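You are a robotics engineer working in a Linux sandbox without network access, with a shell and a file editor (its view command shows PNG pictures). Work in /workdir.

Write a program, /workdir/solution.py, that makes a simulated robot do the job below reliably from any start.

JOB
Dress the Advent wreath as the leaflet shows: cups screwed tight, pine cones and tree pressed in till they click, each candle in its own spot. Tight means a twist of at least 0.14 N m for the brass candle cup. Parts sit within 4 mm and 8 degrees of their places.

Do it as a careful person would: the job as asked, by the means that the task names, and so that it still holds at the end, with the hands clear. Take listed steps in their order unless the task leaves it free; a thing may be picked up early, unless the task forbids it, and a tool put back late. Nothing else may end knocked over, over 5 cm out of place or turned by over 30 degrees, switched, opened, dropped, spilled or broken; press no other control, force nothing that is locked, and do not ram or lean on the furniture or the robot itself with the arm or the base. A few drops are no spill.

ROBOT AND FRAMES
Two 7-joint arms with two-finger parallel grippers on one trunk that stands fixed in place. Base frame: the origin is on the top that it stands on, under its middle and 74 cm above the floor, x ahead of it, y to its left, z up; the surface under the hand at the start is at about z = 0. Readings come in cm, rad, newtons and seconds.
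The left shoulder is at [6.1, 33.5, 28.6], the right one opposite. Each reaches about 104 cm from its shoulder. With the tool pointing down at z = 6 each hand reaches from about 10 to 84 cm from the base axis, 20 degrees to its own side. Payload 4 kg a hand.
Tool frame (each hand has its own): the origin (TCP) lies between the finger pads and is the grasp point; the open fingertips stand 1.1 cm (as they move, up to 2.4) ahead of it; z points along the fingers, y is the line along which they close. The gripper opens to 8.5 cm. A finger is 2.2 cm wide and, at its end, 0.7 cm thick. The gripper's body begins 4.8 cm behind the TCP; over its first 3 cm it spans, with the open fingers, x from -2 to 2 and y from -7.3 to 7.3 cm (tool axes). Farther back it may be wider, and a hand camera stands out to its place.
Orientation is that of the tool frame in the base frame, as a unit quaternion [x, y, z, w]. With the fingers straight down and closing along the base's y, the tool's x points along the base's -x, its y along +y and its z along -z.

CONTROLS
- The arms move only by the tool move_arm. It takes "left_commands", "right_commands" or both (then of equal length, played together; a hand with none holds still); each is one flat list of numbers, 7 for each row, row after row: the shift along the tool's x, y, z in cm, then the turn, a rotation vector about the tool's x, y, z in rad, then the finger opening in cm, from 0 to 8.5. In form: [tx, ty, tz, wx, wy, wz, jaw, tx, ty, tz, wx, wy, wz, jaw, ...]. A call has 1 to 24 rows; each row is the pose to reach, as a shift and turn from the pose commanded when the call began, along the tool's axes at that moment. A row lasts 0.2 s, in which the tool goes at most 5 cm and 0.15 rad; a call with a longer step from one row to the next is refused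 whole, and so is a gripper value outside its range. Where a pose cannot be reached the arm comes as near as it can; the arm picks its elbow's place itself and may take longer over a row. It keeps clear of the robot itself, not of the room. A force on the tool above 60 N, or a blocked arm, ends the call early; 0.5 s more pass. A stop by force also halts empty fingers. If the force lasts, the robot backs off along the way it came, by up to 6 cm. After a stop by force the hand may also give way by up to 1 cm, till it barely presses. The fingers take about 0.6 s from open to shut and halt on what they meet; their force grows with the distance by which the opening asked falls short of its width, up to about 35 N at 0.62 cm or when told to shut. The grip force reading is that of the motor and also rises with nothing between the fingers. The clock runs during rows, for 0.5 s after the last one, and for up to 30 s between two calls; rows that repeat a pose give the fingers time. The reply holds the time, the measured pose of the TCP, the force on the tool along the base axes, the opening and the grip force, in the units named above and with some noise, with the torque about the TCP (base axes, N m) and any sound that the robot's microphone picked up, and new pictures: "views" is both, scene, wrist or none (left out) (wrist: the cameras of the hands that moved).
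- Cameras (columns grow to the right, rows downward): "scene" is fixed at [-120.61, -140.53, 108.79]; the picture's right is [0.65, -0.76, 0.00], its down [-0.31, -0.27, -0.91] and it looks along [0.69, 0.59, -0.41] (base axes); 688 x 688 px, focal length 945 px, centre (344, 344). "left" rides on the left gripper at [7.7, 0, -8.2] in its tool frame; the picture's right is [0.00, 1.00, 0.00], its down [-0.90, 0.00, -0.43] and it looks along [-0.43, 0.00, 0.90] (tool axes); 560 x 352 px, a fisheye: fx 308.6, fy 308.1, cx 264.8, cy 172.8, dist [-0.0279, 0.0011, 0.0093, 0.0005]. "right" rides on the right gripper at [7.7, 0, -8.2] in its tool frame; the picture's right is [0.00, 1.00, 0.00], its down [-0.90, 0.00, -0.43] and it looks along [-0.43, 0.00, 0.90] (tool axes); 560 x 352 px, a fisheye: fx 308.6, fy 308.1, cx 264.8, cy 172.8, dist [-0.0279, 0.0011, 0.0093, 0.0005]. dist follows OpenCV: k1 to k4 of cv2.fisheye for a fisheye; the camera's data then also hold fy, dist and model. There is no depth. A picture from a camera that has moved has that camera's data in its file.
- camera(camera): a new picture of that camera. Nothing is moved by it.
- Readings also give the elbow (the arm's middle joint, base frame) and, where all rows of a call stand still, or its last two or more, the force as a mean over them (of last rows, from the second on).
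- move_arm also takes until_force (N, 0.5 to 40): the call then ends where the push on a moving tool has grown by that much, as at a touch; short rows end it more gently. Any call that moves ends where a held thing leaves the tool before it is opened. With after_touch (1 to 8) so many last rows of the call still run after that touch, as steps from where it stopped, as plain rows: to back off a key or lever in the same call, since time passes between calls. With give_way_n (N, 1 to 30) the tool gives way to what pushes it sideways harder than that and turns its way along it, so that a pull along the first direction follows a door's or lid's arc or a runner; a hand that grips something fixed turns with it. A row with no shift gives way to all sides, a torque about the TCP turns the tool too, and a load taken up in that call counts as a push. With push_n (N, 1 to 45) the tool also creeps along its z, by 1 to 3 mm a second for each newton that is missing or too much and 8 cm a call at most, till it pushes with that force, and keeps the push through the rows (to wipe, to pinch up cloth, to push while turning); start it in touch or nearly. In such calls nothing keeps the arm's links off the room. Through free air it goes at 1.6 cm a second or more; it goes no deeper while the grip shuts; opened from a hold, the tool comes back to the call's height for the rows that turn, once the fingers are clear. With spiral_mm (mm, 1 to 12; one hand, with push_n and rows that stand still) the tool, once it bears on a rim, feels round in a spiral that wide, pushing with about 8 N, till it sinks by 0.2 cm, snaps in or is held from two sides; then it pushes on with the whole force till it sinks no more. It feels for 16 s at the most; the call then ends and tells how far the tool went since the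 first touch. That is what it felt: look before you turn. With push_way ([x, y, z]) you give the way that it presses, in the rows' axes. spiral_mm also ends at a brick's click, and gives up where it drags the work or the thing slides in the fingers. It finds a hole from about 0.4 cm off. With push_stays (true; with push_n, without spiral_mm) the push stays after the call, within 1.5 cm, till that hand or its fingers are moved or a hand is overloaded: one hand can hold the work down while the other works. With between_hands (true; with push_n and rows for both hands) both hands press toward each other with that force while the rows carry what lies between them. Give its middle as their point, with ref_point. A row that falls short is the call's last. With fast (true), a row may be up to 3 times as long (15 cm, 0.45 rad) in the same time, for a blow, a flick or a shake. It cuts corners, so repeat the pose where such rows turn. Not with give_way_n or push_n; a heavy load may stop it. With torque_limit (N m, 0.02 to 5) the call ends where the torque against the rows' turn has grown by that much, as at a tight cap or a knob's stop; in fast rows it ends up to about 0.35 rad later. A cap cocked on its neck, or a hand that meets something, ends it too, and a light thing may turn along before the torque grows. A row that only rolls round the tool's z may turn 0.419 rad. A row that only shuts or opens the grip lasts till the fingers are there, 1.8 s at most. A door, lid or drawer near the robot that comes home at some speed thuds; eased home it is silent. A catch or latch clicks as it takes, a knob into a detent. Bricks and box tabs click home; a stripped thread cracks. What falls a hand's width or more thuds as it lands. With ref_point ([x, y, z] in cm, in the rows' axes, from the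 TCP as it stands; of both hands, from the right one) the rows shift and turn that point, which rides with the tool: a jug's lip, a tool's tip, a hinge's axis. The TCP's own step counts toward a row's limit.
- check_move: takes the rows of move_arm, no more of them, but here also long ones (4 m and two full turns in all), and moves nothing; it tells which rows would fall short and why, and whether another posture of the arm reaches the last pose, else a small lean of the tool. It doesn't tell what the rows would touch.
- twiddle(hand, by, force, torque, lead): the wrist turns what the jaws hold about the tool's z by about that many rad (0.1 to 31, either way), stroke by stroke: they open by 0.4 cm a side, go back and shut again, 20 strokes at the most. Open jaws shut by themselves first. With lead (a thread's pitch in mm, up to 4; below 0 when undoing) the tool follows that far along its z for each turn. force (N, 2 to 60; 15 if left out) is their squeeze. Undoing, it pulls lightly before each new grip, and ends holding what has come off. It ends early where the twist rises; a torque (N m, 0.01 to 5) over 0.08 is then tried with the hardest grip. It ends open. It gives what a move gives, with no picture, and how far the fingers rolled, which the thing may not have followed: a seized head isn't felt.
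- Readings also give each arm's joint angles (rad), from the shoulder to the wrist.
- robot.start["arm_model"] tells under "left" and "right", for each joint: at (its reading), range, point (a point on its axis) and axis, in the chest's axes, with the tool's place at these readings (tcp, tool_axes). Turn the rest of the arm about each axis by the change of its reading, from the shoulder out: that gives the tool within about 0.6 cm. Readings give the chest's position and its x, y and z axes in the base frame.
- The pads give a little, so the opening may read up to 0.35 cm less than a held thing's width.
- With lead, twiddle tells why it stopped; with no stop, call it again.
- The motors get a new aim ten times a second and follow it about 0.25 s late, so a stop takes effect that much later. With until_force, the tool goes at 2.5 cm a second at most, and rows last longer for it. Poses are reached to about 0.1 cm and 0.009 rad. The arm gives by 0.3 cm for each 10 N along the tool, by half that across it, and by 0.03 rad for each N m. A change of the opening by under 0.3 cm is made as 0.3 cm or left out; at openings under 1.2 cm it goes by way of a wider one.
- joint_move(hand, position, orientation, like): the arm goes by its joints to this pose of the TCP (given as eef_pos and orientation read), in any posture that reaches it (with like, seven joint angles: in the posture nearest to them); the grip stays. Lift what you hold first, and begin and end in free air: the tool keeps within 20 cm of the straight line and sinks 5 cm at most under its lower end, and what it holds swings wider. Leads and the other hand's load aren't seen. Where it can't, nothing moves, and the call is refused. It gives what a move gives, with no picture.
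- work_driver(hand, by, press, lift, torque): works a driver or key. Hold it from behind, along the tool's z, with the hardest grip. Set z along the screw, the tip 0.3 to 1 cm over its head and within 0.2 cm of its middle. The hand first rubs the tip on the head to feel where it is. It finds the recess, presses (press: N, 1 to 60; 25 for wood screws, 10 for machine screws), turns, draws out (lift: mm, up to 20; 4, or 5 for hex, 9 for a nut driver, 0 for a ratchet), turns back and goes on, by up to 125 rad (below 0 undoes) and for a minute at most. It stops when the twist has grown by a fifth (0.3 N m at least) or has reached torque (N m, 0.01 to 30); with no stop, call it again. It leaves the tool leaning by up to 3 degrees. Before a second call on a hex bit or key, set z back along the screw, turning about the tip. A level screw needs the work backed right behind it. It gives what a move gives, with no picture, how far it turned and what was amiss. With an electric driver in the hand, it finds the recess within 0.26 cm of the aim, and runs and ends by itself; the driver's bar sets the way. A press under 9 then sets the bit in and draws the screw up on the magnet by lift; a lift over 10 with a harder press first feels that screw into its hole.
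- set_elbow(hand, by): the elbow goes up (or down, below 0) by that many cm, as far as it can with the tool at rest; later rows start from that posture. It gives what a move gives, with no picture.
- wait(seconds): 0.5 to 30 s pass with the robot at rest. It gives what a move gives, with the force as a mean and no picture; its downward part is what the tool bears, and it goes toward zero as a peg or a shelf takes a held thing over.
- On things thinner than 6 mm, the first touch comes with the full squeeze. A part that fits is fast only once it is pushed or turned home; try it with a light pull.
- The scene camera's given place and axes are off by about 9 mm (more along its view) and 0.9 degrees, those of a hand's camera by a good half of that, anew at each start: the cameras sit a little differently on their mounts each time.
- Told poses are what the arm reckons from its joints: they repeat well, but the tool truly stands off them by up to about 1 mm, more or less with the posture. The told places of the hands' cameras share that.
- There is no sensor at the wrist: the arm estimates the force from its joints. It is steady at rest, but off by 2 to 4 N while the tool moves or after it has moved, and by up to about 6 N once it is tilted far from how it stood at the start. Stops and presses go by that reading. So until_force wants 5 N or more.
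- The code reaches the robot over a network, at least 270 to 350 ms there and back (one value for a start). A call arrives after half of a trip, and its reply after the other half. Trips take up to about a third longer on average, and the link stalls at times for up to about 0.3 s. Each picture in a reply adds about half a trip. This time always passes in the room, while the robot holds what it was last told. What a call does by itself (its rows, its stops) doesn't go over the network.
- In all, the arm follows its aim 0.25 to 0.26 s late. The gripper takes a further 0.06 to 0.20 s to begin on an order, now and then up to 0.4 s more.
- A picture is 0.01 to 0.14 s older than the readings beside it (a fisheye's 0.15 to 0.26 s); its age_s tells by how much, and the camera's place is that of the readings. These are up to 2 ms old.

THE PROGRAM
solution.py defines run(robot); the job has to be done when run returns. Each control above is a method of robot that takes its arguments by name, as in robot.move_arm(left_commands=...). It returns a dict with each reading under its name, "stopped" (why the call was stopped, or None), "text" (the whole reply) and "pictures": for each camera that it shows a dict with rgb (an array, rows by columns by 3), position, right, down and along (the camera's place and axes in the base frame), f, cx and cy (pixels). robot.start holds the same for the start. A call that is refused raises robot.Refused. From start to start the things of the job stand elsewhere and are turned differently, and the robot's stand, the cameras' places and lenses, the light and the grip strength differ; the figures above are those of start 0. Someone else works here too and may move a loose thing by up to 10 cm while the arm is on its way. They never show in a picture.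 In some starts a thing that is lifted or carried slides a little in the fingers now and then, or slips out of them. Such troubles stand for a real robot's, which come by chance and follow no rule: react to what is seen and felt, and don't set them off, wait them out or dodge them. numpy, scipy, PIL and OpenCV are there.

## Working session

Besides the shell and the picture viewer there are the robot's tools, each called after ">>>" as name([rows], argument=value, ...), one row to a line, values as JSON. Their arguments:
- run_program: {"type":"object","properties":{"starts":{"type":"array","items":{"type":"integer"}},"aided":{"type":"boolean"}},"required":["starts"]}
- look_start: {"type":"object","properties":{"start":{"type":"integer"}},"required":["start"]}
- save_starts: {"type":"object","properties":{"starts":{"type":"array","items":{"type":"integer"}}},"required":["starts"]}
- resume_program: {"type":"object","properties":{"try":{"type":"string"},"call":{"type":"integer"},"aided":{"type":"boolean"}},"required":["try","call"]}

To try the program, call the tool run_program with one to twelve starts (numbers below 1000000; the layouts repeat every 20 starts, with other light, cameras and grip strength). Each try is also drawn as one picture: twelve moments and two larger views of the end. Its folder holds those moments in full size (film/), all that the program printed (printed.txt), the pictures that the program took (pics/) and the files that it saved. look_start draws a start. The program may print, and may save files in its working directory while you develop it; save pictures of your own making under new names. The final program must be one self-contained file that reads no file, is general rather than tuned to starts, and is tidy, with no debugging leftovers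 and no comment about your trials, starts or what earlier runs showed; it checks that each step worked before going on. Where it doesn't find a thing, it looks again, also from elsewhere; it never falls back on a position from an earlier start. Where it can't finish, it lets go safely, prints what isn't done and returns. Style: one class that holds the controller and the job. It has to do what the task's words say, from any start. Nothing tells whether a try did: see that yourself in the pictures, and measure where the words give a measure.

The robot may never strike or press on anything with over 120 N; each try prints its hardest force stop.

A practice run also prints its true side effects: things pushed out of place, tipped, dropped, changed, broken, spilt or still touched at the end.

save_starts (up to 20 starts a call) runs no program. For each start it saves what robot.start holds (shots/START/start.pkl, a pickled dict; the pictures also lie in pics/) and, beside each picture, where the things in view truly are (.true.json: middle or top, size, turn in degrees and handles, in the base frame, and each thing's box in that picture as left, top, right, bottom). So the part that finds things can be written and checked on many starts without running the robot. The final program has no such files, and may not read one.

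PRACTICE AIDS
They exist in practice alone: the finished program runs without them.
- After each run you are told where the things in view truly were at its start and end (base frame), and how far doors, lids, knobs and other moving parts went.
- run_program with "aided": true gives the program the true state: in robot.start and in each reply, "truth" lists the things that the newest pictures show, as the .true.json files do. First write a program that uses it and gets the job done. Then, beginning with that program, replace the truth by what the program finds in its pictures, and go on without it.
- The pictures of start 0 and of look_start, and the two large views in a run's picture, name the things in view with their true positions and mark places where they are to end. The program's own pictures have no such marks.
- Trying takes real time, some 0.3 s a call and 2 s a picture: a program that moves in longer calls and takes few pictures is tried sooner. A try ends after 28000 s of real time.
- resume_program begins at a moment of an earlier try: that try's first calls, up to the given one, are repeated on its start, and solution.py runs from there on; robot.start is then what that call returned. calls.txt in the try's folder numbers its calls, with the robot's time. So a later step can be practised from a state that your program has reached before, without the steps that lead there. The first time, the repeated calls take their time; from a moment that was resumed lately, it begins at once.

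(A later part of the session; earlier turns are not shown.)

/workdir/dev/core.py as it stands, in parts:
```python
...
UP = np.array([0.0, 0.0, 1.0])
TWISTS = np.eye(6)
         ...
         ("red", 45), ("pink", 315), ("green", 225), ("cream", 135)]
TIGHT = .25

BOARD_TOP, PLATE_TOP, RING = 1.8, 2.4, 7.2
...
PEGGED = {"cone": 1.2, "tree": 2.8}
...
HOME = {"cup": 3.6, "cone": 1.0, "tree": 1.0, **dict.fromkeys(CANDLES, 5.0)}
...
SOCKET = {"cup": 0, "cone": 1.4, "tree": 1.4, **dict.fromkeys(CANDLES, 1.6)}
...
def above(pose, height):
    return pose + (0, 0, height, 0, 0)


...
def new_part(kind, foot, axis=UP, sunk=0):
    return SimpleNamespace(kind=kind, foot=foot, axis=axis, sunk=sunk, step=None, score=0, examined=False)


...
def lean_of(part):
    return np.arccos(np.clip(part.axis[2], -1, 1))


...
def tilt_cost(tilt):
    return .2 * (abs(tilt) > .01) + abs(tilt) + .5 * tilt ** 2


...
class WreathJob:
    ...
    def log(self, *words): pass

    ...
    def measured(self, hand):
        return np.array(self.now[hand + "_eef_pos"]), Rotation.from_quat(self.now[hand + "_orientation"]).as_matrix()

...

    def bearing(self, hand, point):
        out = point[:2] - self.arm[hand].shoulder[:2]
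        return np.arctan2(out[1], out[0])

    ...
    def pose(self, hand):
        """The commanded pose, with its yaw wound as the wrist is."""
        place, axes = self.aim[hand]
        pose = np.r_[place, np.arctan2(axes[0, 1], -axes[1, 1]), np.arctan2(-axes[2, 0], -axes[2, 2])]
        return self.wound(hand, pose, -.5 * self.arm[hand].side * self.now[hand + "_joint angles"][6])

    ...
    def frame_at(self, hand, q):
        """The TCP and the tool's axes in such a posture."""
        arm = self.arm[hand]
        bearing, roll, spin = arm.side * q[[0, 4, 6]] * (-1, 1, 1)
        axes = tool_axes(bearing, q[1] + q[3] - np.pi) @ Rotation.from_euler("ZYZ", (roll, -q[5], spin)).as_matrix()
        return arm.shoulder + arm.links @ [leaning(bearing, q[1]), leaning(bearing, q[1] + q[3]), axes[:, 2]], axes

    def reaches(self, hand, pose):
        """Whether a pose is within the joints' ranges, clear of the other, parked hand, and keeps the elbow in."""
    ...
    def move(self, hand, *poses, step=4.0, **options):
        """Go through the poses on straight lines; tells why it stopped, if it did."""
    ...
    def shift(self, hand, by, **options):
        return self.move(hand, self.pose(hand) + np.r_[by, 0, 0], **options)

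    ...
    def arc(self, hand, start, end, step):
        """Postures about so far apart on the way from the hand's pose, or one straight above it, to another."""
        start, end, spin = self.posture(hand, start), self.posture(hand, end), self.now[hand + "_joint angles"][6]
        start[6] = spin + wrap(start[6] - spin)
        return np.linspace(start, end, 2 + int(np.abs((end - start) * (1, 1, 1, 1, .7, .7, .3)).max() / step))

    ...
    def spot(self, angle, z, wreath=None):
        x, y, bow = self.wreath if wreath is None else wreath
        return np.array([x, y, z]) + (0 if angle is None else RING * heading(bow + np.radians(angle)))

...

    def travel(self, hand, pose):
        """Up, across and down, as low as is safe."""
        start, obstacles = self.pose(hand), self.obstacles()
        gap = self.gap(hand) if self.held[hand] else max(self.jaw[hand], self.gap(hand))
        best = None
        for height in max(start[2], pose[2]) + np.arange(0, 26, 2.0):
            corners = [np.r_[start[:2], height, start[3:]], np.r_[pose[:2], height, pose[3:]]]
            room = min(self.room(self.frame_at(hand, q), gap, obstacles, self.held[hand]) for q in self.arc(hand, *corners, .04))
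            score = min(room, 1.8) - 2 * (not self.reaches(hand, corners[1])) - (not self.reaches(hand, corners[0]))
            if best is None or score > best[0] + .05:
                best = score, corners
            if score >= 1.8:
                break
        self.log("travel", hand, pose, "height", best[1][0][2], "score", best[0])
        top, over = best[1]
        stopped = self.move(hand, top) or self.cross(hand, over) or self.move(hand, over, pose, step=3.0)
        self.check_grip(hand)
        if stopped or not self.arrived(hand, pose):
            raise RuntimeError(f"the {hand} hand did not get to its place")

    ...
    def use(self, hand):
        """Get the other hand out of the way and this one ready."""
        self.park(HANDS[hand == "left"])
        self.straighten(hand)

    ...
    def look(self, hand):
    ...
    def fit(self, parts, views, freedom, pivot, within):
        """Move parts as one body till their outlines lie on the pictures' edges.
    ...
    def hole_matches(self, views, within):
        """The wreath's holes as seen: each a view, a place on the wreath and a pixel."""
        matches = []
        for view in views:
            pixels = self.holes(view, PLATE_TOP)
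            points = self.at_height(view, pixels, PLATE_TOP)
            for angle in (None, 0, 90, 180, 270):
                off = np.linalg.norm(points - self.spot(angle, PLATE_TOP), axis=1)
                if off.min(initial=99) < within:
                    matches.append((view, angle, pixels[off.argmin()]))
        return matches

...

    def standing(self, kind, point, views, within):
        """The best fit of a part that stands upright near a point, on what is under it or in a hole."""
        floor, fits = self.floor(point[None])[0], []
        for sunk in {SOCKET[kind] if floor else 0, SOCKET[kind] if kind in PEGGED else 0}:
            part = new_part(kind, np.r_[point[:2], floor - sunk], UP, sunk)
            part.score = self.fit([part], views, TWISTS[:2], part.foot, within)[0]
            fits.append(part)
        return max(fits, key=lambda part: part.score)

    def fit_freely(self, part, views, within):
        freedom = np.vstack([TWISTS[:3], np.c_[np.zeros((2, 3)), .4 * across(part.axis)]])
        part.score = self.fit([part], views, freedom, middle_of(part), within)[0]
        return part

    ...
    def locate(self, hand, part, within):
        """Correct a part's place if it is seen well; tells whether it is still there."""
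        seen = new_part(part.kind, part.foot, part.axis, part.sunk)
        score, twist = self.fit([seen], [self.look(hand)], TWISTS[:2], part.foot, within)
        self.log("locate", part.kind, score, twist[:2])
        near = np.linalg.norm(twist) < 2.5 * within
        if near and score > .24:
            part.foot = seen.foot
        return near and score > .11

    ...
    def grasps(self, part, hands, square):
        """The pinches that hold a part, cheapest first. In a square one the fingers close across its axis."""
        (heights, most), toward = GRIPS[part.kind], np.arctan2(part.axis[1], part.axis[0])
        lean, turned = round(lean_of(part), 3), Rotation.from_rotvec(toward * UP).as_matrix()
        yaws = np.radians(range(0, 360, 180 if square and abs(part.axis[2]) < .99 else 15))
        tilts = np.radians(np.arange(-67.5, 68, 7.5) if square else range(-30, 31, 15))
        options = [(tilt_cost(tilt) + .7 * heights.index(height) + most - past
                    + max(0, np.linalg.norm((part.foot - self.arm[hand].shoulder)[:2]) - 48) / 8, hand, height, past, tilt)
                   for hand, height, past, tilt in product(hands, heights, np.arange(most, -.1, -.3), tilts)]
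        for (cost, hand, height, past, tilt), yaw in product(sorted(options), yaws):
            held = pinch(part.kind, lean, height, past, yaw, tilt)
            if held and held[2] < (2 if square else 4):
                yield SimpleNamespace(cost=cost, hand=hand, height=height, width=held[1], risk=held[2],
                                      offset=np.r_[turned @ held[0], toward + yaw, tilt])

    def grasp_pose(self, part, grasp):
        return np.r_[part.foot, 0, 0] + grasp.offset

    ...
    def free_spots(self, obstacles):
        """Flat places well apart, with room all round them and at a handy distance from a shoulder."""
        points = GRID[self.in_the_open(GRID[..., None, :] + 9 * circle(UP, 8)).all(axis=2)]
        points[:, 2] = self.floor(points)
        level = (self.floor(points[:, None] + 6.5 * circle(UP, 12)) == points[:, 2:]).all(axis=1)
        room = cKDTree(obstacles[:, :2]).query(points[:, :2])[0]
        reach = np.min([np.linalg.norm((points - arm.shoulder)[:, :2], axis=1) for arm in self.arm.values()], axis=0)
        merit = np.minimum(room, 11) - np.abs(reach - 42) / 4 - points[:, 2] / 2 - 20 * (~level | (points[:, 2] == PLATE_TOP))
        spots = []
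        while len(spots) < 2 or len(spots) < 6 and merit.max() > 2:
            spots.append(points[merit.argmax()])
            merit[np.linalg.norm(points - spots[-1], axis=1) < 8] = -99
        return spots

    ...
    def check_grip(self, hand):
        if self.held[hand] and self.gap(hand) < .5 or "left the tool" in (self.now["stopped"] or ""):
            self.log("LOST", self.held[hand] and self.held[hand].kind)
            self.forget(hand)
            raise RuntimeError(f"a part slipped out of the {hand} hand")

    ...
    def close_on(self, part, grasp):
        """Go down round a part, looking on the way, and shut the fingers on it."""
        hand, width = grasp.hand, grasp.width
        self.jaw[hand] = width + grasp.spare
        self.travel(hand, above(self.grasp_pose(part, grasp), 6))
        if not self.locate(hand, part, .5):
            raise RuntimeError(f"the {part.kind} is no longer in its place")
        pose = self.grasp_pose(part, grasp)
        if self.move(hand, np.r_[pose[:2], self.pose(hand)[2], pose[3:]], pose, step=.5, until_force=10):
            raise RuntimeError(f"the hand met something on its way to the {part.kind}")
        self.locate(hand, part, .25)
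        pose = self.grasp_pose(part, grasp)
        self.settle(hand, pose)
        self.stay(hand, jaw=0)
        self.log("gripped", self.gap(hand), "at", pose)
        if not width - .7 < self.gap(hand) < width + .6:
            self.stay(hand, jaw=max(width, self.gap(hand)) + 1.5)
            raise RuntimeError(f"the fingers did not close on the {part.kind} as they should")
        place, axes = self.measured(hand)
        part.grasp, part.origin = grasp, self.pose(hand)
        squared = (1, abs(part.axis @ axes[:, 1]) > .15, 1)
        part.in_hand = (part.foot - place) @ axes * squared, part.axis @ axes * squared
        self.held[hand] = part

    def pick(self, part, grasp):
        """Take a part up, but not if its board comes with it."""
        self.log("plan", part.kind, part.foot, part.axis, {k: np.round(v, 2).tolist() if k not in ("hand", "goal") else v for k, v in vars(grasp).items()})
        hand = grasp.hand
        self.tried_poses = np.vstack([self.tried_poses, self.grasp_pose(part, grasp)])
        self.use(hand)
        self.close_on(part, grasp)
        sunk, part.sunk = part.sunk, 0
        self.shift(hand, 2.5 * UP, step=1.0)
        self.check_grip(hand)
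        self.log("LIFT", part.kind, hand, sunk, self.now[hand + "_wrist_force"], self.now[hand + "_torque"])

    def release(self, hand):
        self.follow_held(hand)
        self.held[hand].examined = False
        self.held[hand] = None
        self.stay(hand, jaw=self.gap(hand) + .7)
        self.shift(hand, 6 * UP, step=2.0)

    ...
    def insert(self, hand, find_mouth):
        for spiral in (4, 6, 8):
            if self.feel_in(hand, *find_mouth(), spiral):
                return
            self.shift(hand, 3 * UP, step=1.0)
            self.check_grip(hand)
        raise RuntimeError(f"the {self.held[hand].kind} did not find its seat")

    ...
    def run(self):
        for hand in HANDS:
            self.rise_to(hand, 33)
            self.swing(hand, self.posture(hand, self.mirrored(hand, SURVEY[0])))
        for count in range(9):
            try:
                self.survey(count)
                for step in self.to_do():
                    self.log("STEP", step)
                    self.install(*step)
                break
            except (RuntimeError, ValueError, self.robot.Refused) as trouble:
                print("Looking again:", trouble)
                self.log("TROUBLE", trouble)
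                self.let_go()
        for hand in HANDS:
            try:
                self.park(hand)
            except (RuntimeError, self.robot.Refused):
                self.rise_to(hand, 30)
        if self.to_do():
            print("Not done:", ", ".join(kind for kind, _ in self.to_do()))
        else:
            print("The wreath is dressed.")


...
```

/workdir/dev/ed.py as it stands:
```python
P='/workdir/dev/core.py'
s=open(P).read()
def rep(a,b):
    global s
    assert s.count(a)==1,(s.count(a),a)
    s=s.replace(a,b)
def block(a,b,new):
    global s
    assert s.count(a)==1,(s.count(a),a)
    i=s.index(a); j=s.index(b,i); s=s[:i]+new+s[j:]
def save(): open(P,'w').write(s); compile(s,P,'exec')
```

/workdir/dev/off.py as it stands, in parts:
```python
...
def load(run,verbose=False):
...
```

```bash
cd /workdir && cp dev/core.py dev/core_v6b.py && python3 - <<'E'
import sys; sys.path.insert(0,'dev')
from ed import *
block('    def pick(self, part, grasp):','    def release(self, hand):','''    def pick(self, part, grasp):
        """Take a part up. Out of a hole it is eased in short pulls, and left there if its board comes with it."""
        self.log("plan", part.kind, part.foot, part.axis, {k: np.round(v, 2).tolist() if k not in ("hand", "goal") else v for k, v in vars(grasp).items()})
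        hand = grasp.hand
        self.tried_poses = np.vstack([self.tried_poses, self.grasp_pose(part, grasp)])
        self.use(hand)
        self.close_on(part, grasp)
        sunk, part.sunk = part.sunk, 0
        for rise in (.5, .5, .5, 1.4, -.4) if sunk else (2.5,):
            self.shift(hand, rise * UP, step=1.0)
            self.check_grip(hand)
        self.log("LIFT", part.kind, hand, sunk, self.load(hand), grasp.tare)
        if sunk and self.load(hand) > max(grasp.tare, -.5) + 3:
            self.move(hand, part.origin, step=.3, until_force=12)
            self.release(hand)
            raise RuntimeError(f"the {part.kind} sticks in its board")

''')
rep('''        self.travel(hand, above(self.grasp_pose(part, grasp), 6))
        if not''','''        self.travel(hand, above(self.grasp_pose(part, grasp), 6))
        grasp.tare = self.load(hand)
        if not''')
rep('''    def bearing(self, hand, point):''','''    def load(self, hand):
        return -self.now[hand + "_wrist_force"][2]

    def bearing(self, hand, point):''')
rep('''        score, twist = self.fit([seen], [self.look(hand)], TWISTS[:2], part.foot, within)
''','''        freedom = TWISTS[:2] if lean_of(part) < .01 else [np.r_[self.measured(hand)[1][:, 1], 0, 0, 0]]
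        score, twist = self.fit([seen], [self.look(hand)], freedom, part.foot, within)
''')
rep('''"""Correct a part's place if it is seen well; tells whether it is still there."""''','''"""Correct a part's place, a leaning one's only across the view; tells whether it is still there."""''')
block('    def travel(self, hand, pose):','        self.log("travel"','''    def raised(self, hand, pose, height):
        """The pose at a height, and if that is out of reach, also as near to it as the arm gets."""
        poses = [above(pose, rise) for rise in np.r_[height - pose[2]:0:-1, 0]]
        within = next((row for row in poses if self.reaches(hand, row)), poses[0])
        return poses[:1] if within is poses[0] else [within, poses[0]]

    def travel(self, hand, pose):
        """Up, across and down, as low as is safe."""
        start, obstacles = self.pose(hand), self.obstacles()
        gap = self.gap(hand) if self.held[hand] else max(self.jaw[hand], self.gap(hand))
        best = None
        for corners in (pair for height in max(start[2], pose[2]) + np.arange(0, 26, 2.0)
                        for pair in product(self.raised(hand, start, height), self.raised(hand, pose, height))):
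            room = min(self.room(self.frame_at(hand, q), gap, obstacles, self.held[hand]) for q in self.arc(hand, *corners, .04))
            score = min(room, 1.8) - 2 * (not self.reaches(hand, corners[1])) - (not self.reaches(hand, corners[0]))
            if best is None or score > best[0] + .05:
                best = score, corners
            if score >= 1.8:
                break
''')
block('    def standing(self, kind','    def fit_freely','''    def standing(self, kind, point, views, within):
        """The best fit of a part that stands upright near a point, on what is under it or in a hole."""
        floor, fits = self.floor(point[None])[0], []
        holes = np.array([self.spot(angle, HOME["cone"]) for angle in HOLES])
        for sunk in {SOCKET[kind] * (kind in PEGGED), SOCKET[kind] * (kind in PEGGED or floor == BOARD_TOP)}:
            part = new_part(kind, np.r_[point[:2], floor - sunk], UP, sunk)
            part.score = self.fit([part], views, TWISTS[:2], part.foot, within)[0]
            if sunk and floor != BOARD_TOP and np.linalg.norm(holes - part.foot, axis=1).min() > .6:
                part.score = 0
            fits.append(part)
        return max(fits, key=lambda part: part.score)

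''')
rep('for angle in (None, 0, 90, 180, 270):','for angle in HOLES:')
rep('TIGHT = .25\n','HOLES = (None, 0, 90, 180, 270)\nTIGHT = .25\n')
rep('''merit = np.minimum(room, 11) - np.abs(reach - 42) / 4 - points[:, 2] / 2 - 20 * (~level | (points[:, 2] == PLATE_TOP))
''','''merit = np.minimum(room, 11) - np.abs(reach - 42) / 4 - np.maximum(reach - 50, 0) / 2 - points[:, 2] / 2
        merit[~level | (points[:, 2] == PLATE_TOP)] -= 20
''')
rep('''        options = [(tilt_cost(tilt) + .7 * heights.index(height) + most - past
''','''        wedges = part.sunk and part.kind in PEGGED
        options = [(tilt_cost(tilt) * (4 if wedges else 1) + .7 * heights.index(height) + most - past
''')
rep('for count in range(9):','for count in range(12):')
save()
E
grep -h "\] plan \(cone\|tree\)" runs/02[235]_*/log.txt | grep "0.4 *\] \[0. 0. 1.\]" | sed -E "s/.*plan (\w+).*'offset': \[[^,]*,[^,]*,[^,]*,[^,]*, ([^]]*)\].*'merit': ([^,]*),.*/\1 \2/" | sort | uniq -c; python3 -c "
import numpy as np; print(np.r_[3.5:0:-1,0], np.r_[0.0:0:-1,0], np.r_[-1e-15:0:-1,0])"
```

```text
     39 cone 0.0
      5 cone 0.13
      1 cone 0.26
      8 tree 0.0
[3.5 2.5 1.5 0.5 0. ] [0.] [0.]
```

```bash
cd /workdir && python3 - <<'E'
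import sys; sys.path.insert(0,'dev')
from ed import *
rep("{SOCKET[kind] * (kind in PEGGED), SOCKET[kind] * (kind in PEGGED or floor == BOARD_TOP)}","{SOCKET[kind], SOCKET[kind] if kind in PEGGED else 0}")
save()
E
./mk hooks
```

```text
(no output)
```

>>> run_program(starts=[300,301,302,303,304,305,311,312,314,316,317,319], aided=true)

```text
start 300: the program ran to its end; ended at 1322 s after 551 calls; force stops 0; side effects: none; picture: runs/029_start300/film.png
truly, at the start (base frame, cm): fir wreath middle [33.2, 7.0, 2.6], turned -92.0 degrees; cream advent candle middle [24.9, 29.8, 6.2], turned -83.0 degrees; green advent candle middle [23.9, 37.3, 5.5], turned -83.0 degrees; pink advent candle middle [32.8, 30.9, 4.7], turned -83.0 degrees; red advent candle middle [31.8, 38.3, 4.0], turned -83.0 degrees; brass candle cup middle [20.7, -20.2, 3.5], turned -80.0 degrees; brass candle cup middle [22.0, -27.6, 3.5], turned -80.0 degrees; brass candle cup middle [28.6, -18.8, 3.5], turned -80.0 degrees; brass candle cup middle [29.9, -26.2, 3.5], turned -80.0 degrees; pine cone middle [37.0, -17.4, 3.2], turned -80.0 degrees; pine cone middle [38.3, -24.7, 3.2], turned -80.0 degrees; pine cone middle [39.6, -32.1, 3.2], turned -80.0 degrees; pine cone middle [31.2, -33.6, 3.2], turned -80.0 degrees; white wooden tree middle [40.7, 35.9, 5.9], turned -83.0 degrees; second wreath parts board middle [31.5, -26.9, 1.3], turned -80.0 degrees; wreath leaflet middle [61.5, 34.5, 13.3], turned -90.0 degrees
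truly, at the end (base frame, cm): fir wreath middle [33.5, 6.7, 2.6], turned -90.0 degrees; cream advent candle middle [39.1, 1.6, 11.0], turned -113.0 degrees; green advent candle middle [39.1, 11.8, 10.3], turned -156.0 degrees; pink advent candle middle [28.9, 11.8, 9.5], turned -113.0 degrees; red advent candle middle [28.9, 1.6, 8.8], turned 175.0 degrees; brass candle cup middle [39.1, 1.6, 5.3], turned -32.0 degrees; brass candle cup middle [39.1, 11.8, 5.3], turned -32.0 degrees; brass candle cup middle [28.9, 1.6, 5.3], turned -76.0 degrees; brass candle cup middle [28.9, 11.8, 5.3], turned -32.0 degrees; pine cone middle [34.0, -0.5, 3.8], turned -138.0 degrees; pine cone middle [41.2, 6.7, 3.8], turned -121.0 degrees; pine cone middle [26.8, 6.7, 3.8], turned -63.0 degrees; pine cone middle [34.0, 13.9, 3.8], turned 41.0 degrees; white wooden tree middle [34.0, 6.7, 6.5], turned -124.0 degrees; first wreath parts board middle [33.2, 39.5, 0.9], turned -83.0 degrees; second wreath parts board middle [31.5, -26.9, 1.3], turned -80.0 degrees
The wreath is dressed.
END 551

start 301: the program ran to its end; ended at 1311 s after 535 calls; force stops 0; side effects: none; picture: runs/029_start301/film.png
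truly, at the start (base frame, cm): fir wreath middle [34.1, 6.0, 2.6], turned -88.0 degrees; cream advent candle middle [25.6, 30.8, 6.2], turned -90.0 degrees; green advent candle middle [25.7, 38.3, 5.5], turned -90.0 degrees; pink advent candle middle [33.6, 30.7, 4.7], turned -90.0 degrees; red advent candle middle [33.7, 38.2, 4.0], turned -90.0 degrees; brass candle cup middle [22.4, -19.1, 3.5], turned -82.0 degrees; brass candle cup middle [23.4, -26.5, 3.5], turned -82.0 degrees; brass candle cup middle [30.3, -18.0, 3.5], turned -82.0 degrees; brass candle cup middle [31.3, -25.4, 3.5], turned -82.0 degrees; pine cone middle [38.7, -16.8, 3.2], turned -82.0 degrees; pine cone middle [39.8, -24.2, 3.2], turned -82.0 degrees; pine cone middle [40.8, -31.6, 3.2], turned -82.0 degrees; pine cone middle [32.4, -32.8, 3.2], turned -82.0 degrees; white wooden tree middle [42.2, 34.7, 5.9], turned -90.0 degrees; second wreath parts board middle [33.0, -26.2, 1.3], turned -82.0 degrees; wreath leaflet middle [62.0, 33.6, 13.3], turned -90.0 degrees
truly, at the end (base frame, cm): fir wreath middle [33.9, 6.1, 2.6], turned -90.0 degrees; cream advent candle middle [39.5, 1.0, 11.0], turned -120.0 degrees; green advent candle middle [39.5, 11.2, 10.3], turned 180.0 degrees; pink advent candle middle [29.3, 11.2, 9.5], turned -120.0 degrees; red advent candle middle [29.3, 1.0, 8.8], turned 164.0 degrees; brass candle cup middle [39.5, 1.0, 5.3], turned -38.0 degrees; brass candle cup middle [39.5, 11.2, 5.3], turned -37.0 degrees; brass candle cup middle [29.3, 1.0, 5.3], turned -83.0 degrees; brass candle cup middle [29.3, 11.2, 5.3], turned -35.0 degrees; pine cone middle [34.4, -1.1, 3.8], turned -142.0 degrees; pine cone middle [41.6, 6.1, 3.8], turned -125.0 degrees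; pine cone middle [27.2, 6.1, 3.8], turned -49.0 degrees; pine cone middle [34.4, 13.3, 3.8], turned -21.0 degrees; white wooden tree middle [34.4, 6.1, 6.5], turned -135.0 degrees; first wreath parts board middle [35.2, 39.2, 0.9], turned -90.0 degrees; second wreath parts board middle [32.9, -26.2, 1.3], turned -82.0 degrees
The wreath is dressed.
END 535

start 302: the program ran to its end; ended at 1353 s after 559 calls; force stops 0; side effects: none; picture: runs/029_start302/film.png
truly, at the start (base frame, cm): fir wreath middle [35.0, 11.5, 2.6], turned -90.0 degrees; cream advent candle middle [23.4, 36.3, 6.2], turned -100.0 degrees; green advent candle middle [24.6, 43.7, 5.5], turned -100.0 degrees; pink advent candle middle [31.2, 35.0, 4.7], turned -100.0 degrees; red advent candle middle [32.5, 42.4, 4.0], turned -100.0 degrees; brass candle cup middle [20.5, -15.6, 3.5], turned -85.0 degrees; brass candle cup middle [21.1, -23.1, 3.5], turned -85.0 degrees; brass candle cup middle [28.5, -14.9, 3.5], turned -85.0 degrees; brass candle cup middle [29.1, -22.4, 3.5], turned -85.0 degrees; pine cone middle [36.9, -14.2, 3.2], turned -85.0 degrees; pine cone middle [37.6, -21.7, 3.2], turned -85.0 degrees; pine cone middle [38.2, -29.1, 3.2], turned -85.0 degrees; pine cone middle [29.7, -29.9, 3.2], turned -85.0 degrees; white wooden tree middle [40.3, 37.5, 5.9], turned -100.0 degrees; second wreath parts board middle [30.7, -23.3, 1.3], turned -85.0 degrees; wreath leaflet middle [61.5, 37.5, 13.3], turned -90.0 degrees
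truly, at the end (base frame, cm): fir wreath middle [35.0, 11.5, 2.6], turned -90.0 degrees; cream advent candle middle [40.6, 6.5, 11.0], turned -160.0 degrees; green advent candle middle [40.6, 16.6, 10.3], turned -175.0 degrees; pink advent candle middle [30.4, 16.6, 9.5], turned -144.0 degrees; red advent candle middle [30.4, 6.5, 8.8], turned -175.0 degrees; brass candle cup middle [40.6, 6.4, 5.3], turned -41.0 degrees; brass candle cup middle [40.6, 16.6, 5.3], turned -70.0 degrees; brass candle cup middle [30.4, 6.5, 5.3], turned -85.0 degrees; brass candle cup middle [30.4, 16.6, 5.3], turned -70.0 degrees; pine cone middle [35.5, 4.3, 3.8], turned -145.0 degrees; pine cone middle [42.7, 11.5, 3.8], turned -130.0 degrees; pine cone middle [28.3, 11.6, 3.8], turned -68.0 degrees; pine cone middle [35.5, 18.7, 3.8], turned -23.0 degrees; white wooden tree middle [35.5, 11.5, 6.5], turned -145.0 degrees; first wreath parts board middle [34.1, 43.1, 0.9], turned -100.0 degrees; second wreath parts board middle [30.6, -23.2, 1.3], turned -85.0 degrees
The wreath is dressed.
END 559

start 303: the program ran to its end; ended at 1876 s after 789 calls; force stops 0; side effects: none; picture: runs/029_start303/film.png
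truly, at the start (base frame, cm): fir wreath middle [33.1, 7.0, 2.6], turned -93.0 degrees; cream advent candle middle [23.4, 30.0, 6.2], turned -90.0 degrees; green advent candle middle [23.4, 37.5, 5.5], turned -90.0 degrees; pink advent candle middle [31.4, 30.0, 4.7], turned -90.0 degrees; red advent candle middle [31.4, 37.5, 4.0], turned -90.0 degrees; brass candle cup middle [21.0, -15.9, 3.5], turned -93.0 degrees; brass candle cup middle [20.7, -23.3, 3.5], turned -93.0 degrees; brass candle cup middle [29.0, -16.2, 3.5], turned -93.0 degrees; brass candle cup middle [28.7, -23.7, 3.5], turned -93.0 degrees; pine cone middle [37.5, -16.6, 3.2], turned -93.0 degrees; pine cone middle [37.2, -24.1, 3.2], turned -93.0 degrees; pine cone middle [36.9, -31.6, 3.2], turned -93.0 degrees; pine cone middle [28.4, -31.2, 3.2], turned -93.0 degrees; white wooden tree middle [39.9, 34.0, 5.9], turned -90.0 degrees; second wreath parts board middle [30.2, -24.8, 1.3], turned -93.0 degrees; wreath leaflet middle [61.1, 36.1, 13.3], turned -86.0 degrees
truly, at the end (base frame, cm): fir wreath middle [33.1, 7.1, 2.6], turned -93.0 degrees; cream advent candle middle [38.4, 1.7, 11.0], turned -120.0 degrees; green advent candle middle [39.0, 11.8, 10.3], turned -135.0 degrees; pink advent candle middle [28.8, 12.4, 9.5], turned -123.0 degrees; red advent candle middle [28.2, 2.3, 8.8], turned 165.0 degrees; brass candle cup middle [38.4, 1.7, 5.3], turned -45.0 degrees; brass candle cup middle [39.0, 11.8, 5.3], turned -120.0 degrees; brass candle cup middle [28.2, 2.3, 5.3], turned -74.0 degrees; brass candle cup middle [28.8, 12.4, 5.3], turned -46.0 degrees; pine cone middle [33.2, -0.1, 3.8], turned -153.0 degrees; pine cone middle [40.8, 6.6, 3.8], turned -137.0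 degrees; pine cone middle [34.0, 14.2, 3.8], turned -92.0 degrees; pine cone middle [26.4, 7.5, 3.8], turned 77.0 degrees; white wooden tree middle [33.6, 7.1, 6.5], turned -135.0 degrees; first wreath parts board middle [32.9, 38.5, 0.9], turned -90.0 degrees; second wreath parts board middle [30.1, -24.7, 1.3], turned -93.0 degrees
[428 1168] LOST cone
Looking again: a part slipped out of the right hand
The wreath is dressed.
END 789

start 304: the program ran to its end; ended at 1463 s after 596 calls; force stops 0; side effects: none; picture: runs/029_start304/film.png
truly, at the start (base frame, cm): fir wreath middle [34.8, 7.5, 2.6], turned -91.0 degrees; cream advent candle middle [23.5, 30.9, 6.2], turned -87.0 degrees; green advent candle middle [23.0, 38.4, 5.5], turned -87.0 degrees; pink advent candle middle [31.4, 31.4, 4.7], turned -87.0 degrees; red advent candle middle [31.0, 38.9, 4.0], turned -87.0 degrees; brass candle cup middle [20.6, -19.7, 3.5], turned -77.0 degrees; brass candle cup middle [22.3, -27.0, 3.5], turned -77.0 degrees; brass candle cup middle [28.4, -17.9, 3.5], turned -77.0 degrees; brass candle cup middle [30.0, -25.2, 3.5], turned -77.0 degrees; pine cone middle [36.6, -16.0, 3.2], turned -77.0 degrees; pine cone middle [38.3, -23.3, 3.2], turned -77.0 degrees; pine cone middle [40.0, -30.6, 3.2], turned -77.0 degrees; pine cone middle [31.7, -32.5, 3.2], turned -77.0 degrees; white wooden tree middle [50.6, 43.2, 3.8], turned -171.0 degrees; second wreath parts board middle [31.7, -25.9, 1.3], turned -77.0 degrees; wreath leaflet middle [61.1, 32.0, 13.3], turned -89.0 degrees
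truly, at the end (base frame, cm): fir wreath middle [34.8, 7.5, 2.6], turned -91.0 degrees; cream advent candle middle [40.3, 2.3, 11.0], turned -116.0 degrees; green advent candle middle [40.5, 12.5, 10.3], turned -161.0 degrees; pink advent candle middle [30.3, 12.7, 9.5], turned -117.0 degrees; red advent candle middle [30.1, 2.5, 8.8], turned -176.0 degrees; brass candle cup middle [40.2, 2.3, 5.3], turned -32.0 degrees; brass candle cup middle [40.5, 12.5, 5.3], turned -29.0 degrees; brass candle cup middle [30.1, 2.6, 5.3], turned -75.0 degrees; brass candle cup middle [30.3, 12.7, 5.3], turned -31.0 degrees; pine cone middle [35.1, 0.3, 3.8], turned -137.0 degrees; pine cone middle [42.5, 7.4, 3.8], turned -122.0 degrees; pine cone middle [28.1, 7.7, 3.8], turned -61.0 degrees; pine cone middle [35.4, 14.7, 3.8], turned -17.0 degrees; white wooden tree middle [35.3, 7.5, 6.5], turned -93.0 degrees; first wreath parts board middle [32.4, 40.0, 0.9], turned -87.0 degrees; second wreath parts board middle [31.7, -25.9, 1.3], turned -77.0 degrees
The wreath is dressed.
END 596

start 305: the program ran to its end; ended at 1217 s after 505 calls; force stops 0; side effects: none; picture: runs/029_start305/film.png
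truly, at the start (base frame, cm): fir wreath middle [35.0, 11.2, 2.6], turned -93.0 degrees; cream advent candle middle [25.5, 35.0, 6.2], turned -90.0 degrees; green advent candle middle [25.6, 42.5, 5.5], turned -90.0 degrees; pink advent candle middle [33.5, 35.0, 4.7], turned -90.0 degrees; red advent candle middle [33.6, 42.5, 4.0], turned -90.0 degrees; brass candle cup middle [25.0, -13.3, 3.5], turned -87.0 degrees; brass candle cup middle [25.4, -20.8, 3.5], turned -87.0 degrees; brass candle cup middle [33.0, -12.9, 3.5], turned -87.0 degrees; brass candle cup middle [33.4, -20.4, 3.5], turned -87.0 degrees; pine cone middle [41.5, -12.4, 3.2], turned -87.0 degrees; pine cone middle [41.9, -19.9, 3.2], turned -87.0 degrees; pine cone middle [42.3, -27.4, 3.2], turned -87.0 degrees; pine cone middle [33.8, -27.9, 3.2], turned -87.0 degrees; white wooden tree middle [42.0, 39.0, 5.9], turned -90.0 degrees; second wreath parts board middle [35.0, -21.3, 1.3], turned -87.0 degrees; wreath leaflet middle [61.5, 37.5, 13.3], turned -90.0 degrees
truly, at the end (base frame, cm): fir wreath middle [35.1, 11.2, 2.6], turned -93.0 degrees; cream advent candle middle [40.4, 5.9, 11.0], turned -150.0 degrees; green advent candle middle [40.9, 16.0, 10.3], turned -178.0 degrees; pink advent candle middle [30.7, 16.5, 9.5], turned -134.0 degrees; red advent candle middle [30.3, 6.3, 8.8], turned 179.0 degrees; brass candle cup middle [40.4, 5.9, 5.3], turned -129.0 degrees; brass candle cup middle [40.9, 16.0, 5.3], turned -40.0 degrees; brass candle cup middle [30.2, 6.3, 5.3], turned -86.0 degrees; brass candle cup middle [30.7, 16.5, 5.3], turned -68.0 degrees; pine cone middle [35.2, 4.0, 3.8], turned -131.0 degrees; pine cone middle [42.7, 10.9, 3.8], turned -131.0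 degrees; pine cone middle [35.9, 18.4, 3.8], turned -86.0 degrees; pine cone middle [28.3, 11.5, 3.8], turned -71.0 degrees; white wooden tree middle [35.5, 11.2, 6.5], turned -135.0 degrees; first wreath parts board middle [35.0, 43.5, 0.9], turned -90.0 degrees; second wreath parts board middle [35.0, -21.4, 1.3], turned -87.0 degrees
The wreath is dressed.
END 505

start 311: the program ran to its end; ended at 1332 s after 562 calls; force stops 1, the hardest at 60 N; side effects: none; picture: runs/029_start311/film.png
truly, at the start (base frame, cm): fir wreath middle [34.8, 6.4, 2.6], turned -92.0 degrees; cream advent candle middle [23.1, 27.8, 6.2], turned -86.0 degrees; green advent candle middle [22.6, 35.3, 5.5], turned -86.0 degrees; pink advent candle middle [31.1, 28.3, 4.7], turned -86.0 degrees; red advent candle middle [48.7, 26.6, 3.8], turned 4.0 degrees; brass candle cup middle [22.9, -17.7, 3.5], turned -91.0 degrees; brass candle cup middle [22.8, -25.2, 3.5], turned -91.0 degrees; brass candle cup middle [30.9, -17.9, 3.5], turned -91.0 degrees; brass candle cup middle [30.8, -25.4, 3.5], turned -91.0 degrees; pine cone middle [39.4, -18.0, 3.2], turned -91.0 degrees; pine cone middle [39.3, -25.5, 3.2], turned -91.0 degrees; pine cone middle [39.2, -33.0, 3.2], turned -91.0 degrees; pine cone middle [30.7, -32.9, 3.2], turned -91.0 degrees; white wooden tree middle [39.3, 32.9, 5.9], turned -86.0 degrees; wreath leaflet middle [61.3, 30.8, 13.3], turned -89.0 degrees; second wreath parts board middle [32.3, -26.4, 1.3], turned -91.0 degrees
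truly, at the end (base frame, cm): fir wreath middle [34.6, 6.2, 2.6], turned -92.0 degrees; cream advent candle middle [40.0, 0.9, 11.0], turned -116.0 degrees; green advent candle middle [40.4, 11.1, 10.3], turned -176.0 degrees; pink advent candle middle [30.2, 11.5, 9.5], turned -116.0 degrees; red advent candle middle [29.8, 1.3, 8.8], turned 4.0 degrees; brass candle cup middle [40.0, 0.9, 5.3], turned -43.0 degrees; brass candle cup middle [40.4, 11.1, 5.3], turned -58.0 degrees; brass candle cup middle [29.8, 1.3, 5.3], turned -75.0 degrees; brass candle cup middle [30.3, 11.5, 5.3], turned -46.0 degrees; pine cone middle [34.8, -1.0, 3.8], turned -151.0 degrees; pine cone middle [42.3, 5.9, 3.8], turned -136.0 degrees; pine cone middle [35.4, 13.4, 3.8], turned -91.0 degrees; pine cone middle [27.9, 6.5, 3.8], turned -76.0 degrees; white wooden tree middle [35.1, 6.2, 6.5], turned -130.0 degrees; first wreath parts board middle [32.0, 36.9, 0.9], turned -86.0 degrees; second wreath parts board middle [32.3, -26.4, 1.3], turned -91.0 degrees
The wreath is dressed.
END 562

start 312: the program ran to its end; ended at 1530 s after 631 calls; force stops 0; side effects: none; picture: runs/029_start312/film.png
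truly, at the start (base frame, cm): fir wreath middle [35.0, 11.5, 2.6], turned -90.0 degrees; cream advent candle middle [25.3, 34.1, 6.2], turned -90.0 degrees; green advent candle middle [25.3, 41.6, 5.5], turned -90.0 degrees; pink advent candle middle [33.3, 34.0, 4.7], turned -90.0 degrees; red advent candle middle [33.3, 41.5, 4.0], turned -90.0 degrees; brass candle cup middle [15.5, -4.1, 1.7], turned -7.0 degrees; brass candle cup middle [26.4, -23.3, 3.5], turned -83.0 degrees; brass candle cup middle [33.4, -14.9, 3.5], turned -83.0 degrees; brass candle cup middle [34.3, -22.4, 3.5], turned -83.0 degrees; pine cone middle [41.9, -13.9, 3.2], turned -83.0 degrees; pine cone middle [42.8, -21.4, 3.2], turned -83.0 degrees; pine cone middle [43.7, -28.8, 3.2], turned -83.0 degrees; pine cone middle [35.2, -29.8, 3.2], turned -83.0 degrees; white wooden tree middle [41.8, 38.0, 5.9], turned -90.0 degrees; second wreath parts board middle [35.9, -23.2, 1.3], turned -83.0 degrees; wreath leaflet middle [61.5, 37.5, 13.3], turned -90.0 degrees
truly, at the end (base frame, cm): fir wreath middle [35.1, 11.5, 2.6], turned -90.0 degrees; cream advent candle middle [40.7, 6.4, 11.0], turned -133.0 degrees; green advent candle middle [40.7, 16.6, 10.3], turned -135.0 degrees; pink advent candle middle [30.5, 16.6, 9.5], turned -133.0 degrees; red advent candle middle [30.5, 6.4, 8.8], turned 180.0 degrees; brass candle cup middle [30.5, 6.4, 5.3], turned -37.0 degrees; brass candle cup middle [40.7, 16.6, 5.3], turned -32.0 degrees; brass candle cup middle [40.7, 6.4, 5.3], turned -128.0 degrees; brass candle cup middle [30.5, 16.6, 5.3], turned -37.0 degrees; pine cone middle [35.6, 4.3, 3.8], turned -142.0 degrees; pine cone middle [42.8, 11.5, 3.8], turned -113.0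 degrees; pine cone middle [28.4, 11.5, 3.8], turned -65.0 degrees; pine cone middle [35.6, 18.7, 3.8], turned -22.0 degrees; white wooden tree middle [35.6, 11.5, 6.5], turned -146.0 degrees; first wreath parts board middle [34.8, 42.5, 0.9], turned -90.0 degrees; second wreath parts board middle [36.0, -23.3, 1.3], turned -83.0 degrees
The wreath is dressed.
END 631

start 314: the program ran to its end; ended at 1376 s after 571 calls; force stops 0; side effects: none; picture: runs/029_start314/film.png
truly, at the start (base frame, cm): fir wreath middle [27.2, 11.2, 2.6], turned -90.0 degrees; cream advent candle middle [18.6, 32.8, 6.2], turned -88.0 degrees; green advent candle middle [18.3, 40.3, 5.5], turned -88.0 degrees; pink advent candle middle [26.6, 33.1, 4.7], turned -88.0 degrees; red advent candle middle [43.6, 32.1, 3.8], turned -69.0 degrees; brass candle cup middle [19.1, -15.0, 3.5], turned -82.0 degrees; brass candle cup middle [20.1, -22.4, 3.5], turned -82.0 degrees; brass candle cup middle [27.0, -13.9, 3.5], turned -82.0 degrees; brass candle cup middle [28.1, -21.3, 3.5], turned -82.0 degrees; pine cone middle [35.4, -12.6, 3.2], turned -82.0 degrees; pine cone middle [36.5, -20.1, 3.2], turned -82.0 degrees; pine cone middle [37.5, -27.5, 3.2], turned -82.0 degrees; pine cone middle [29.1, -28.7, 3.2], turned -82.0 degrees; white wooden tree middle [34.9, 37.4, 5.9], turned -88.0 degrees; wreath leaflet middle [56.5, 37.5, 13.3], turned -90.0 degrees; second wreath parts board middle [29.7, -22.1, 1.3], turned -82.0 degrees
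truly, at the end (base frame, cm): fir wreath middle [27.2, 11.4, 2.6], turned -89.0 degrees; cream advent candle middle [33.0, 6.4, 11.0], turned -122.0 degrees; green advent candle middle [32.7, 16.6, 10.3], turned -162.0 degrees; pink advent candle middle [22.6, 16.4, 9.5], turned -147.0 degrees; red advent candle middle [22.8, 6.2, 8.8], turned -69.0 degrees; brass candle cup middle [32.9, 6.4, 5.3], turned -38.0 degrees; brass candle cup middle [32.7, 16.6, 5.3], turned 63.0 degrees; brass candle cup middle [22.7, 6.2, 5.3], turned -81.0 degrees; brass candle cup middle [22.5, 16.4, 5.3], turned -49.0 degrees; pine cone middle [27.9, 4.2, 3.8], turned -124.0 degrees; pine cone middle [34.9, 11.6, 3.8], turned -112.0 degrees; pine cone middle [27.6, 18.6, 3.8], turned -20.0 degrees; pine cone middle [20.5, 11.3, 3.8], turned -65.0 degrees; white wooden tree middle [27.7, 11.4, 6.5], turned -132.0 degrees; first wreath parts board middle [27.8, 41.6, 0.9], turned -88.0 degrees; second wreath parts board middle [29.6, -22.1, 1.3], turned -82.0 degrees
The wreath is dressed.
END 571

start 316: the program ran to its end; ended at 1329 s after 549 calls; force stops 0; side effects: none; picture: runs/029_start316/film.png
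truly, at the start (base frame, cm): fir wreath middle [30.3, 12.0, 2.6], turned -91.0 degrees; cream advent candle middle [20.3, 36.8, 6.2], turned -87.0 degrees; green advent candle middle [19.9, 44.3, 5.5], turned -87.0 degrees; pink advent candle middle [28.3, 37.2, 4.7], turned -87.0 degrees; red advent candle middle [27.9, 44.7, 4.0], turned -87.0 degrees; brass candle cup middle [9.6, -5.0, 1.7], turned 41.0 degrees; brass candle cup middle [19.3, -17.9, 3.5], turned -87.0 degrees; brass candle cup middle [27.0, -10.0, 3.5], turned -87.0 degrees; brass candle cup middle [27.3, -17.5, 3.5], turned -87.0 degrees; pine cone middle [35.5, -9.6, 3.2], turned -87.0 degrees; pine cone middle [35.8, -17.1, 3.2], turned -87.0 degrees; pine cone middle [36.2, -24.6, 3.2], turned -87.0 degrees; pine cone middle [27.7, -25.0, 3.2], turned -87.0 degrees; white wooden tree middle [36.6, 41.6, 5.9], turned -87.0 degrees; second wreath parts board middle [28.9, -18.5, 1.3], turned -87.0 degrees; wreath leaflet middle [57.5, 35.5, 13.3], turned -90.0 degrees
truly, at the end (base frame, cm): fir wreath middle [30.3, 11.7, 2.6], turned -91.0 degrees; cream advent candle middle [35.8, 6.5, 11.0], turned -147.0 degrees; green advent candle middle [35.9, 16.7, 10.3], turned -177.0 degrees; pink advent candle middle [25.7, 16.8, 9.5], turned -147.0 degrees; red advent candle middle [25.6, 6.6, 8.8], turned 168.0 degrees; brass candle cup middle [35.8, 6.5, 5.3], turned 87.0 degrees; brass candle cup middle [35.9, 16.7, 5.3], turned -24.0 degrees; brass candle cup middle [25.6, 6.6, 5.3], turned -71.0 degrees; brass candle cup middle [25.7, 16.8, 5.3], turned -55.0 degrees; pine cone middle [30.7, 4.4, 3.8], turned -147.0 degrees; pine cone middle [37.9, 11.6, 3.8], turned -132.0 degrees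; pine cone middle [23.5, 11.7, 3.8], turned -71.0 degrees; pine cone middle [30.8, 18.8, 3.8], turned -27.0 degrees; white wooden tree middle [30.7, 11.6, 6.5], turned -132.0 degrees; first wreath parts board middle [29.4, 45.8, 0.9], turned -87.0 degrees; wreath leaflet middle [57.5, 35.5, 13.3], turned -90.0 degrees
The wreath is dressed.
END 549

start 317: the program ran to its end; ended at 1730 s after 742 calls; force stops 0; side effects: none; picture: runs/029_start317/film.png
truly, at the start (base frame, cm): fir wreath middle [30.0, -3.5, 2.6], turned -90.0 degrees; cream advent candle middle [18.5, 19.2, 6.2], turned -90.0 degrees; green advent candle middle [18.5, 26.7, 5.5], turned -90.0 degrees; pink advent candle middle [26.5, 19.1, 4.7], turned -90.0 degrees; red advent candle middle [26.5, 26.6, 4.0], turned -90.0 degrees; brass candle cup middle [18.6, -28.9, 3.5], turned -82.0 degrees; brass candle cup middle [19.7, -36.3, 3.5], turned -82.0 degrees; brass candle cup middle [26.5, -27.8, 3.5], turned -82.0 degrees; brass candle cup middle [27.6, -35.2, 3.5], turned -82.0 degrees; pine cone middle [35.0, -26.6, 3.2], turned -82.0 degrees; pine cone middle [36.0, -34.0, 3.2], turned -82.0 degrees; pine cone middle [37.1, -41.4, 3.2], turned -82.0 degrees; pine cone middle [28.6, -42.6, 3.2], turned -82.0 degrees; white wooden tree middle [46.2, 25.6, 3.9], turned 98.0 degrees; second wreath parts board middle [29.2, -36.0, 1.3], turned -82.0 degrees; wreath leaflet middle [56.5, 22.5, 13.3], turned -90.0 degrees
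truly, at the end (base frame, cm): fir wreath middle [30.0, -3.5, 2.6], turned -90.0 degrees; cream advent candle middle [35.6, -8.6, 11.0], turned -139.0 degrees; green advent candle middle [35.6, 1.6, 10.3], turned -143.0 degrees; pink advent candle middle [25.4, 1.6, 9.5], turned -135.0 degrees; red advent candle middle [25.4, -8.6, 8.8], turned -91.0 degrees; brass candle cup middle [35.6, -8.6, 5.3], turned -95.0 degrees; brass candle cup middle [35.6, 1.6, 5.3], turned -21.0 degrees; brass candle cup middle [25.4, -8.6, 5.3], turned -96.0 degrees; brass candle cup middle [25.4, 1.6, 5.3], turned 26.0 degrees; pine cone middle [30.5, -10.7, 3.8], turned -141.0 degrees; pine cone middle [37.7, -3.5, 3.8], turned -6.0 degrees; pine cone middle [23.3, -3.5, 3.8], turned -6.0 degrees; pine cone middle [30.5, 3.7, 3.8], turned 39.0 degrees; white wooden tree middle [30.5, -3.5, 6.5], turned 159.0 degrees; second wreath parts board middle [29.2, -36.0, 1.3], turned -82.0 degrees; first wreath parts board middle [28.0, 27.6, 0.9], turned -90.0 degrees
[186 529] LOST cup
Looking again: a part slipped out of the right hand
The wreath is dressed.
END 742

start 319: the program ran to its end; ended at 2494 s after 1008 calls; force stops 0; side effects: none; picture: runs/029_start319/film.png
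truly, at the start (base frame, cm): fir wreath middle [34.1, 6.9, 2.6], turned -93.0 degrees; cream advent candle middle [23.9, 31.8, 6.2], turned -93.0 degrees; green advent candle middle [24.3, 39.3, 5.5], turned -93.0 degrees; pink advent candle middle [31.9, 31.4, 4.7], turned -93.0 degrees; red advent candle middle [48.8, 33.8, 3.8], turned -147.0 degrees; brass candle cup middle [19.6, -17.2, 3.5], turned -88.0 degrees; brass candle cup middle [19.8, -24.6, 3.5], turned -88.0 degrees; brass candle cup middle [27.6, -16.9, 3.5], turned -88.0 degrees; brass candle cup middle [27.8, -24.4, 3.5], turned -88.0 degrees; pine cone middle [36.1, -16.7, 3.2], turned -88.0 degrees; pine cone middle [36.3, -24.2, 3.2], turned -88.0 degrees; pine cone middle [36.6, -31.7, 3.2], turned -88.0 degrees; pine cone middle [28.1, -31.9, 3.2], turned -88.0 degrees; white wooden tree middle [40.6, 34.9, 5.9], turned -93.0 degrees; second wreath parts board middle [29.4, -25.4, 1.3], turned -88.0 degrees; wreath leaflet middle [61.5, 32.5, 13.3], turned -90.0 degrees
truly, at the end (base frame, cm): fir wreath middle [34.1, 6.9, 2.6], turned -94.0 degrees; cream advent candle middle [39.3, 1.4, 11.0], turned -123.0 degrees; green advent candle middle [40.0, 11.6, 10.3], turned 177.0 degrees; pink advent candle middle [29.8, 12.3, 9.5], turned -123.0 degrees; red advent candle middle [29.2, 2.1, 8.8], turned 62.0 degrees; brass candle cup middle [39.3, 1.4, 5.3], turned -41.0 degrees; brass candle cup middle [40.0, 11.6, 5.3], turned -40.0 degrees; brass candle cup middle [29.2, 2.1, 5.3], turned -85.0 degrees; brass candle cup middle [29.8, 12.3, 5.3], turned -74.0 degrees; pine cone middle [34.1, -0.4, 3.8], turned -133.0 degrees; pine cone middle [41.8, 6.4, 3.8], turned -134.0 degrees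; pine cone middle [27.4, 7.3, 3.8], turned -73.0 degrees; pine cone middle [35.1, 14.0, 3.8], turned -28.0 degrees; white wooden tree middle [34.6, 6.8, 6.5], turned -138.0 degrees; first wreath parts board middle [33.8, 39.8, 0.9], turned -93.0 degrees; second wreath parts board middle [29.4, -25.4, 1.3], turned -88.0 degrees
Looking again: the red could not be brought into a pose to work from
Looking again: the red could not be brought into a pose to work from
The wreath is dressed.
END 1008
```

```bash
cd /workdir && cp dev/core.py dev/core_v7.py; grep -n "STOP" runs/029_start311/log.txt | cut -c1-200 | grep -v "rose to the torque\|strokes" ; echo; grep -c "ELBOW\|DRIFT" runs/029_*/log.txt | tr '\n' ' '; grep -n "STEP\|TROUBLE" runs/029_start319/log.txt | cut -c1-100 | tail -9; python3 - <<'E'
import re,glob,numpy as np
R=[]
for f in glob.glob('runs/029_*/log.txt'):
    for l in open(f):
        m=re.match(r'\[(\d+) \d+\] LIFT (\w+) (\w+) (\S+) (\S+) (\S+)',l)
        if m and float(m[4]): R.append((float(m[5]),float(m[6])))
R=np.array(R); print(len(R))
for n,x in (('load',R[:,0]),('tare',R[:,1]),('diff',R[:,0]-R[:,1]),('crit',R[:,0]-np.maximum(R[:,1],-.5))): print(n,np.percentile(x,[0,2,10,50,90,98,100]).round(1))
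E
```

```text
252:   STOP 287 move_arm stopped in row 2 (left hand): the force on the tool passed its limit at 60 N (the readings are from after the stop); the commanded pose is now the measured one

runs/029_start300/log.txt:0 runs/029_start301/log.txt:0 runs/029_start302/log.txt:0 runs/029_start303/log.txt:3 runs/029_start304/log.txt:3 runs/029_start305/log.txt:0 runs/029_start311/log.txt:3 runs/029_start312/log.txt:1 runs/029_start314/log.txt:1 runs/029_start316/log.txt:0 runs/029_start317/log.txt:0 runs/029_start319/log.txt:4 353:[397 1075] STEP ('cone', 270)
380:[430 1126] STEP ('red', 45)
500:[594 1557] TROUBLE the red could not be brought into a pose to work from
543:[635 1629] STEP ('red', 45)
655:[779 2027] TROUBLE the red could not be brought into a pose to work from
697:[817 2108] STEP ('red', 45)
735:[862 2217] STEP ('pink', 315)
771:[910 2304] STEP ('green', 225)
808:[958 2394] STEP ('cream', 135)
105
load [-3.  -1.7 -1.1  0.3  1.4  2.1  3. ]
tare [-2.4 -1.9 -1.4 -0.1  1.2  1.7  2.1]
diff [-2.2 -1.7 -1.2  0.3  1.7  2.3  2.7]
crit [-2.5 -1.8 -1.2  0.1  1.2  2.2  2.3]
```

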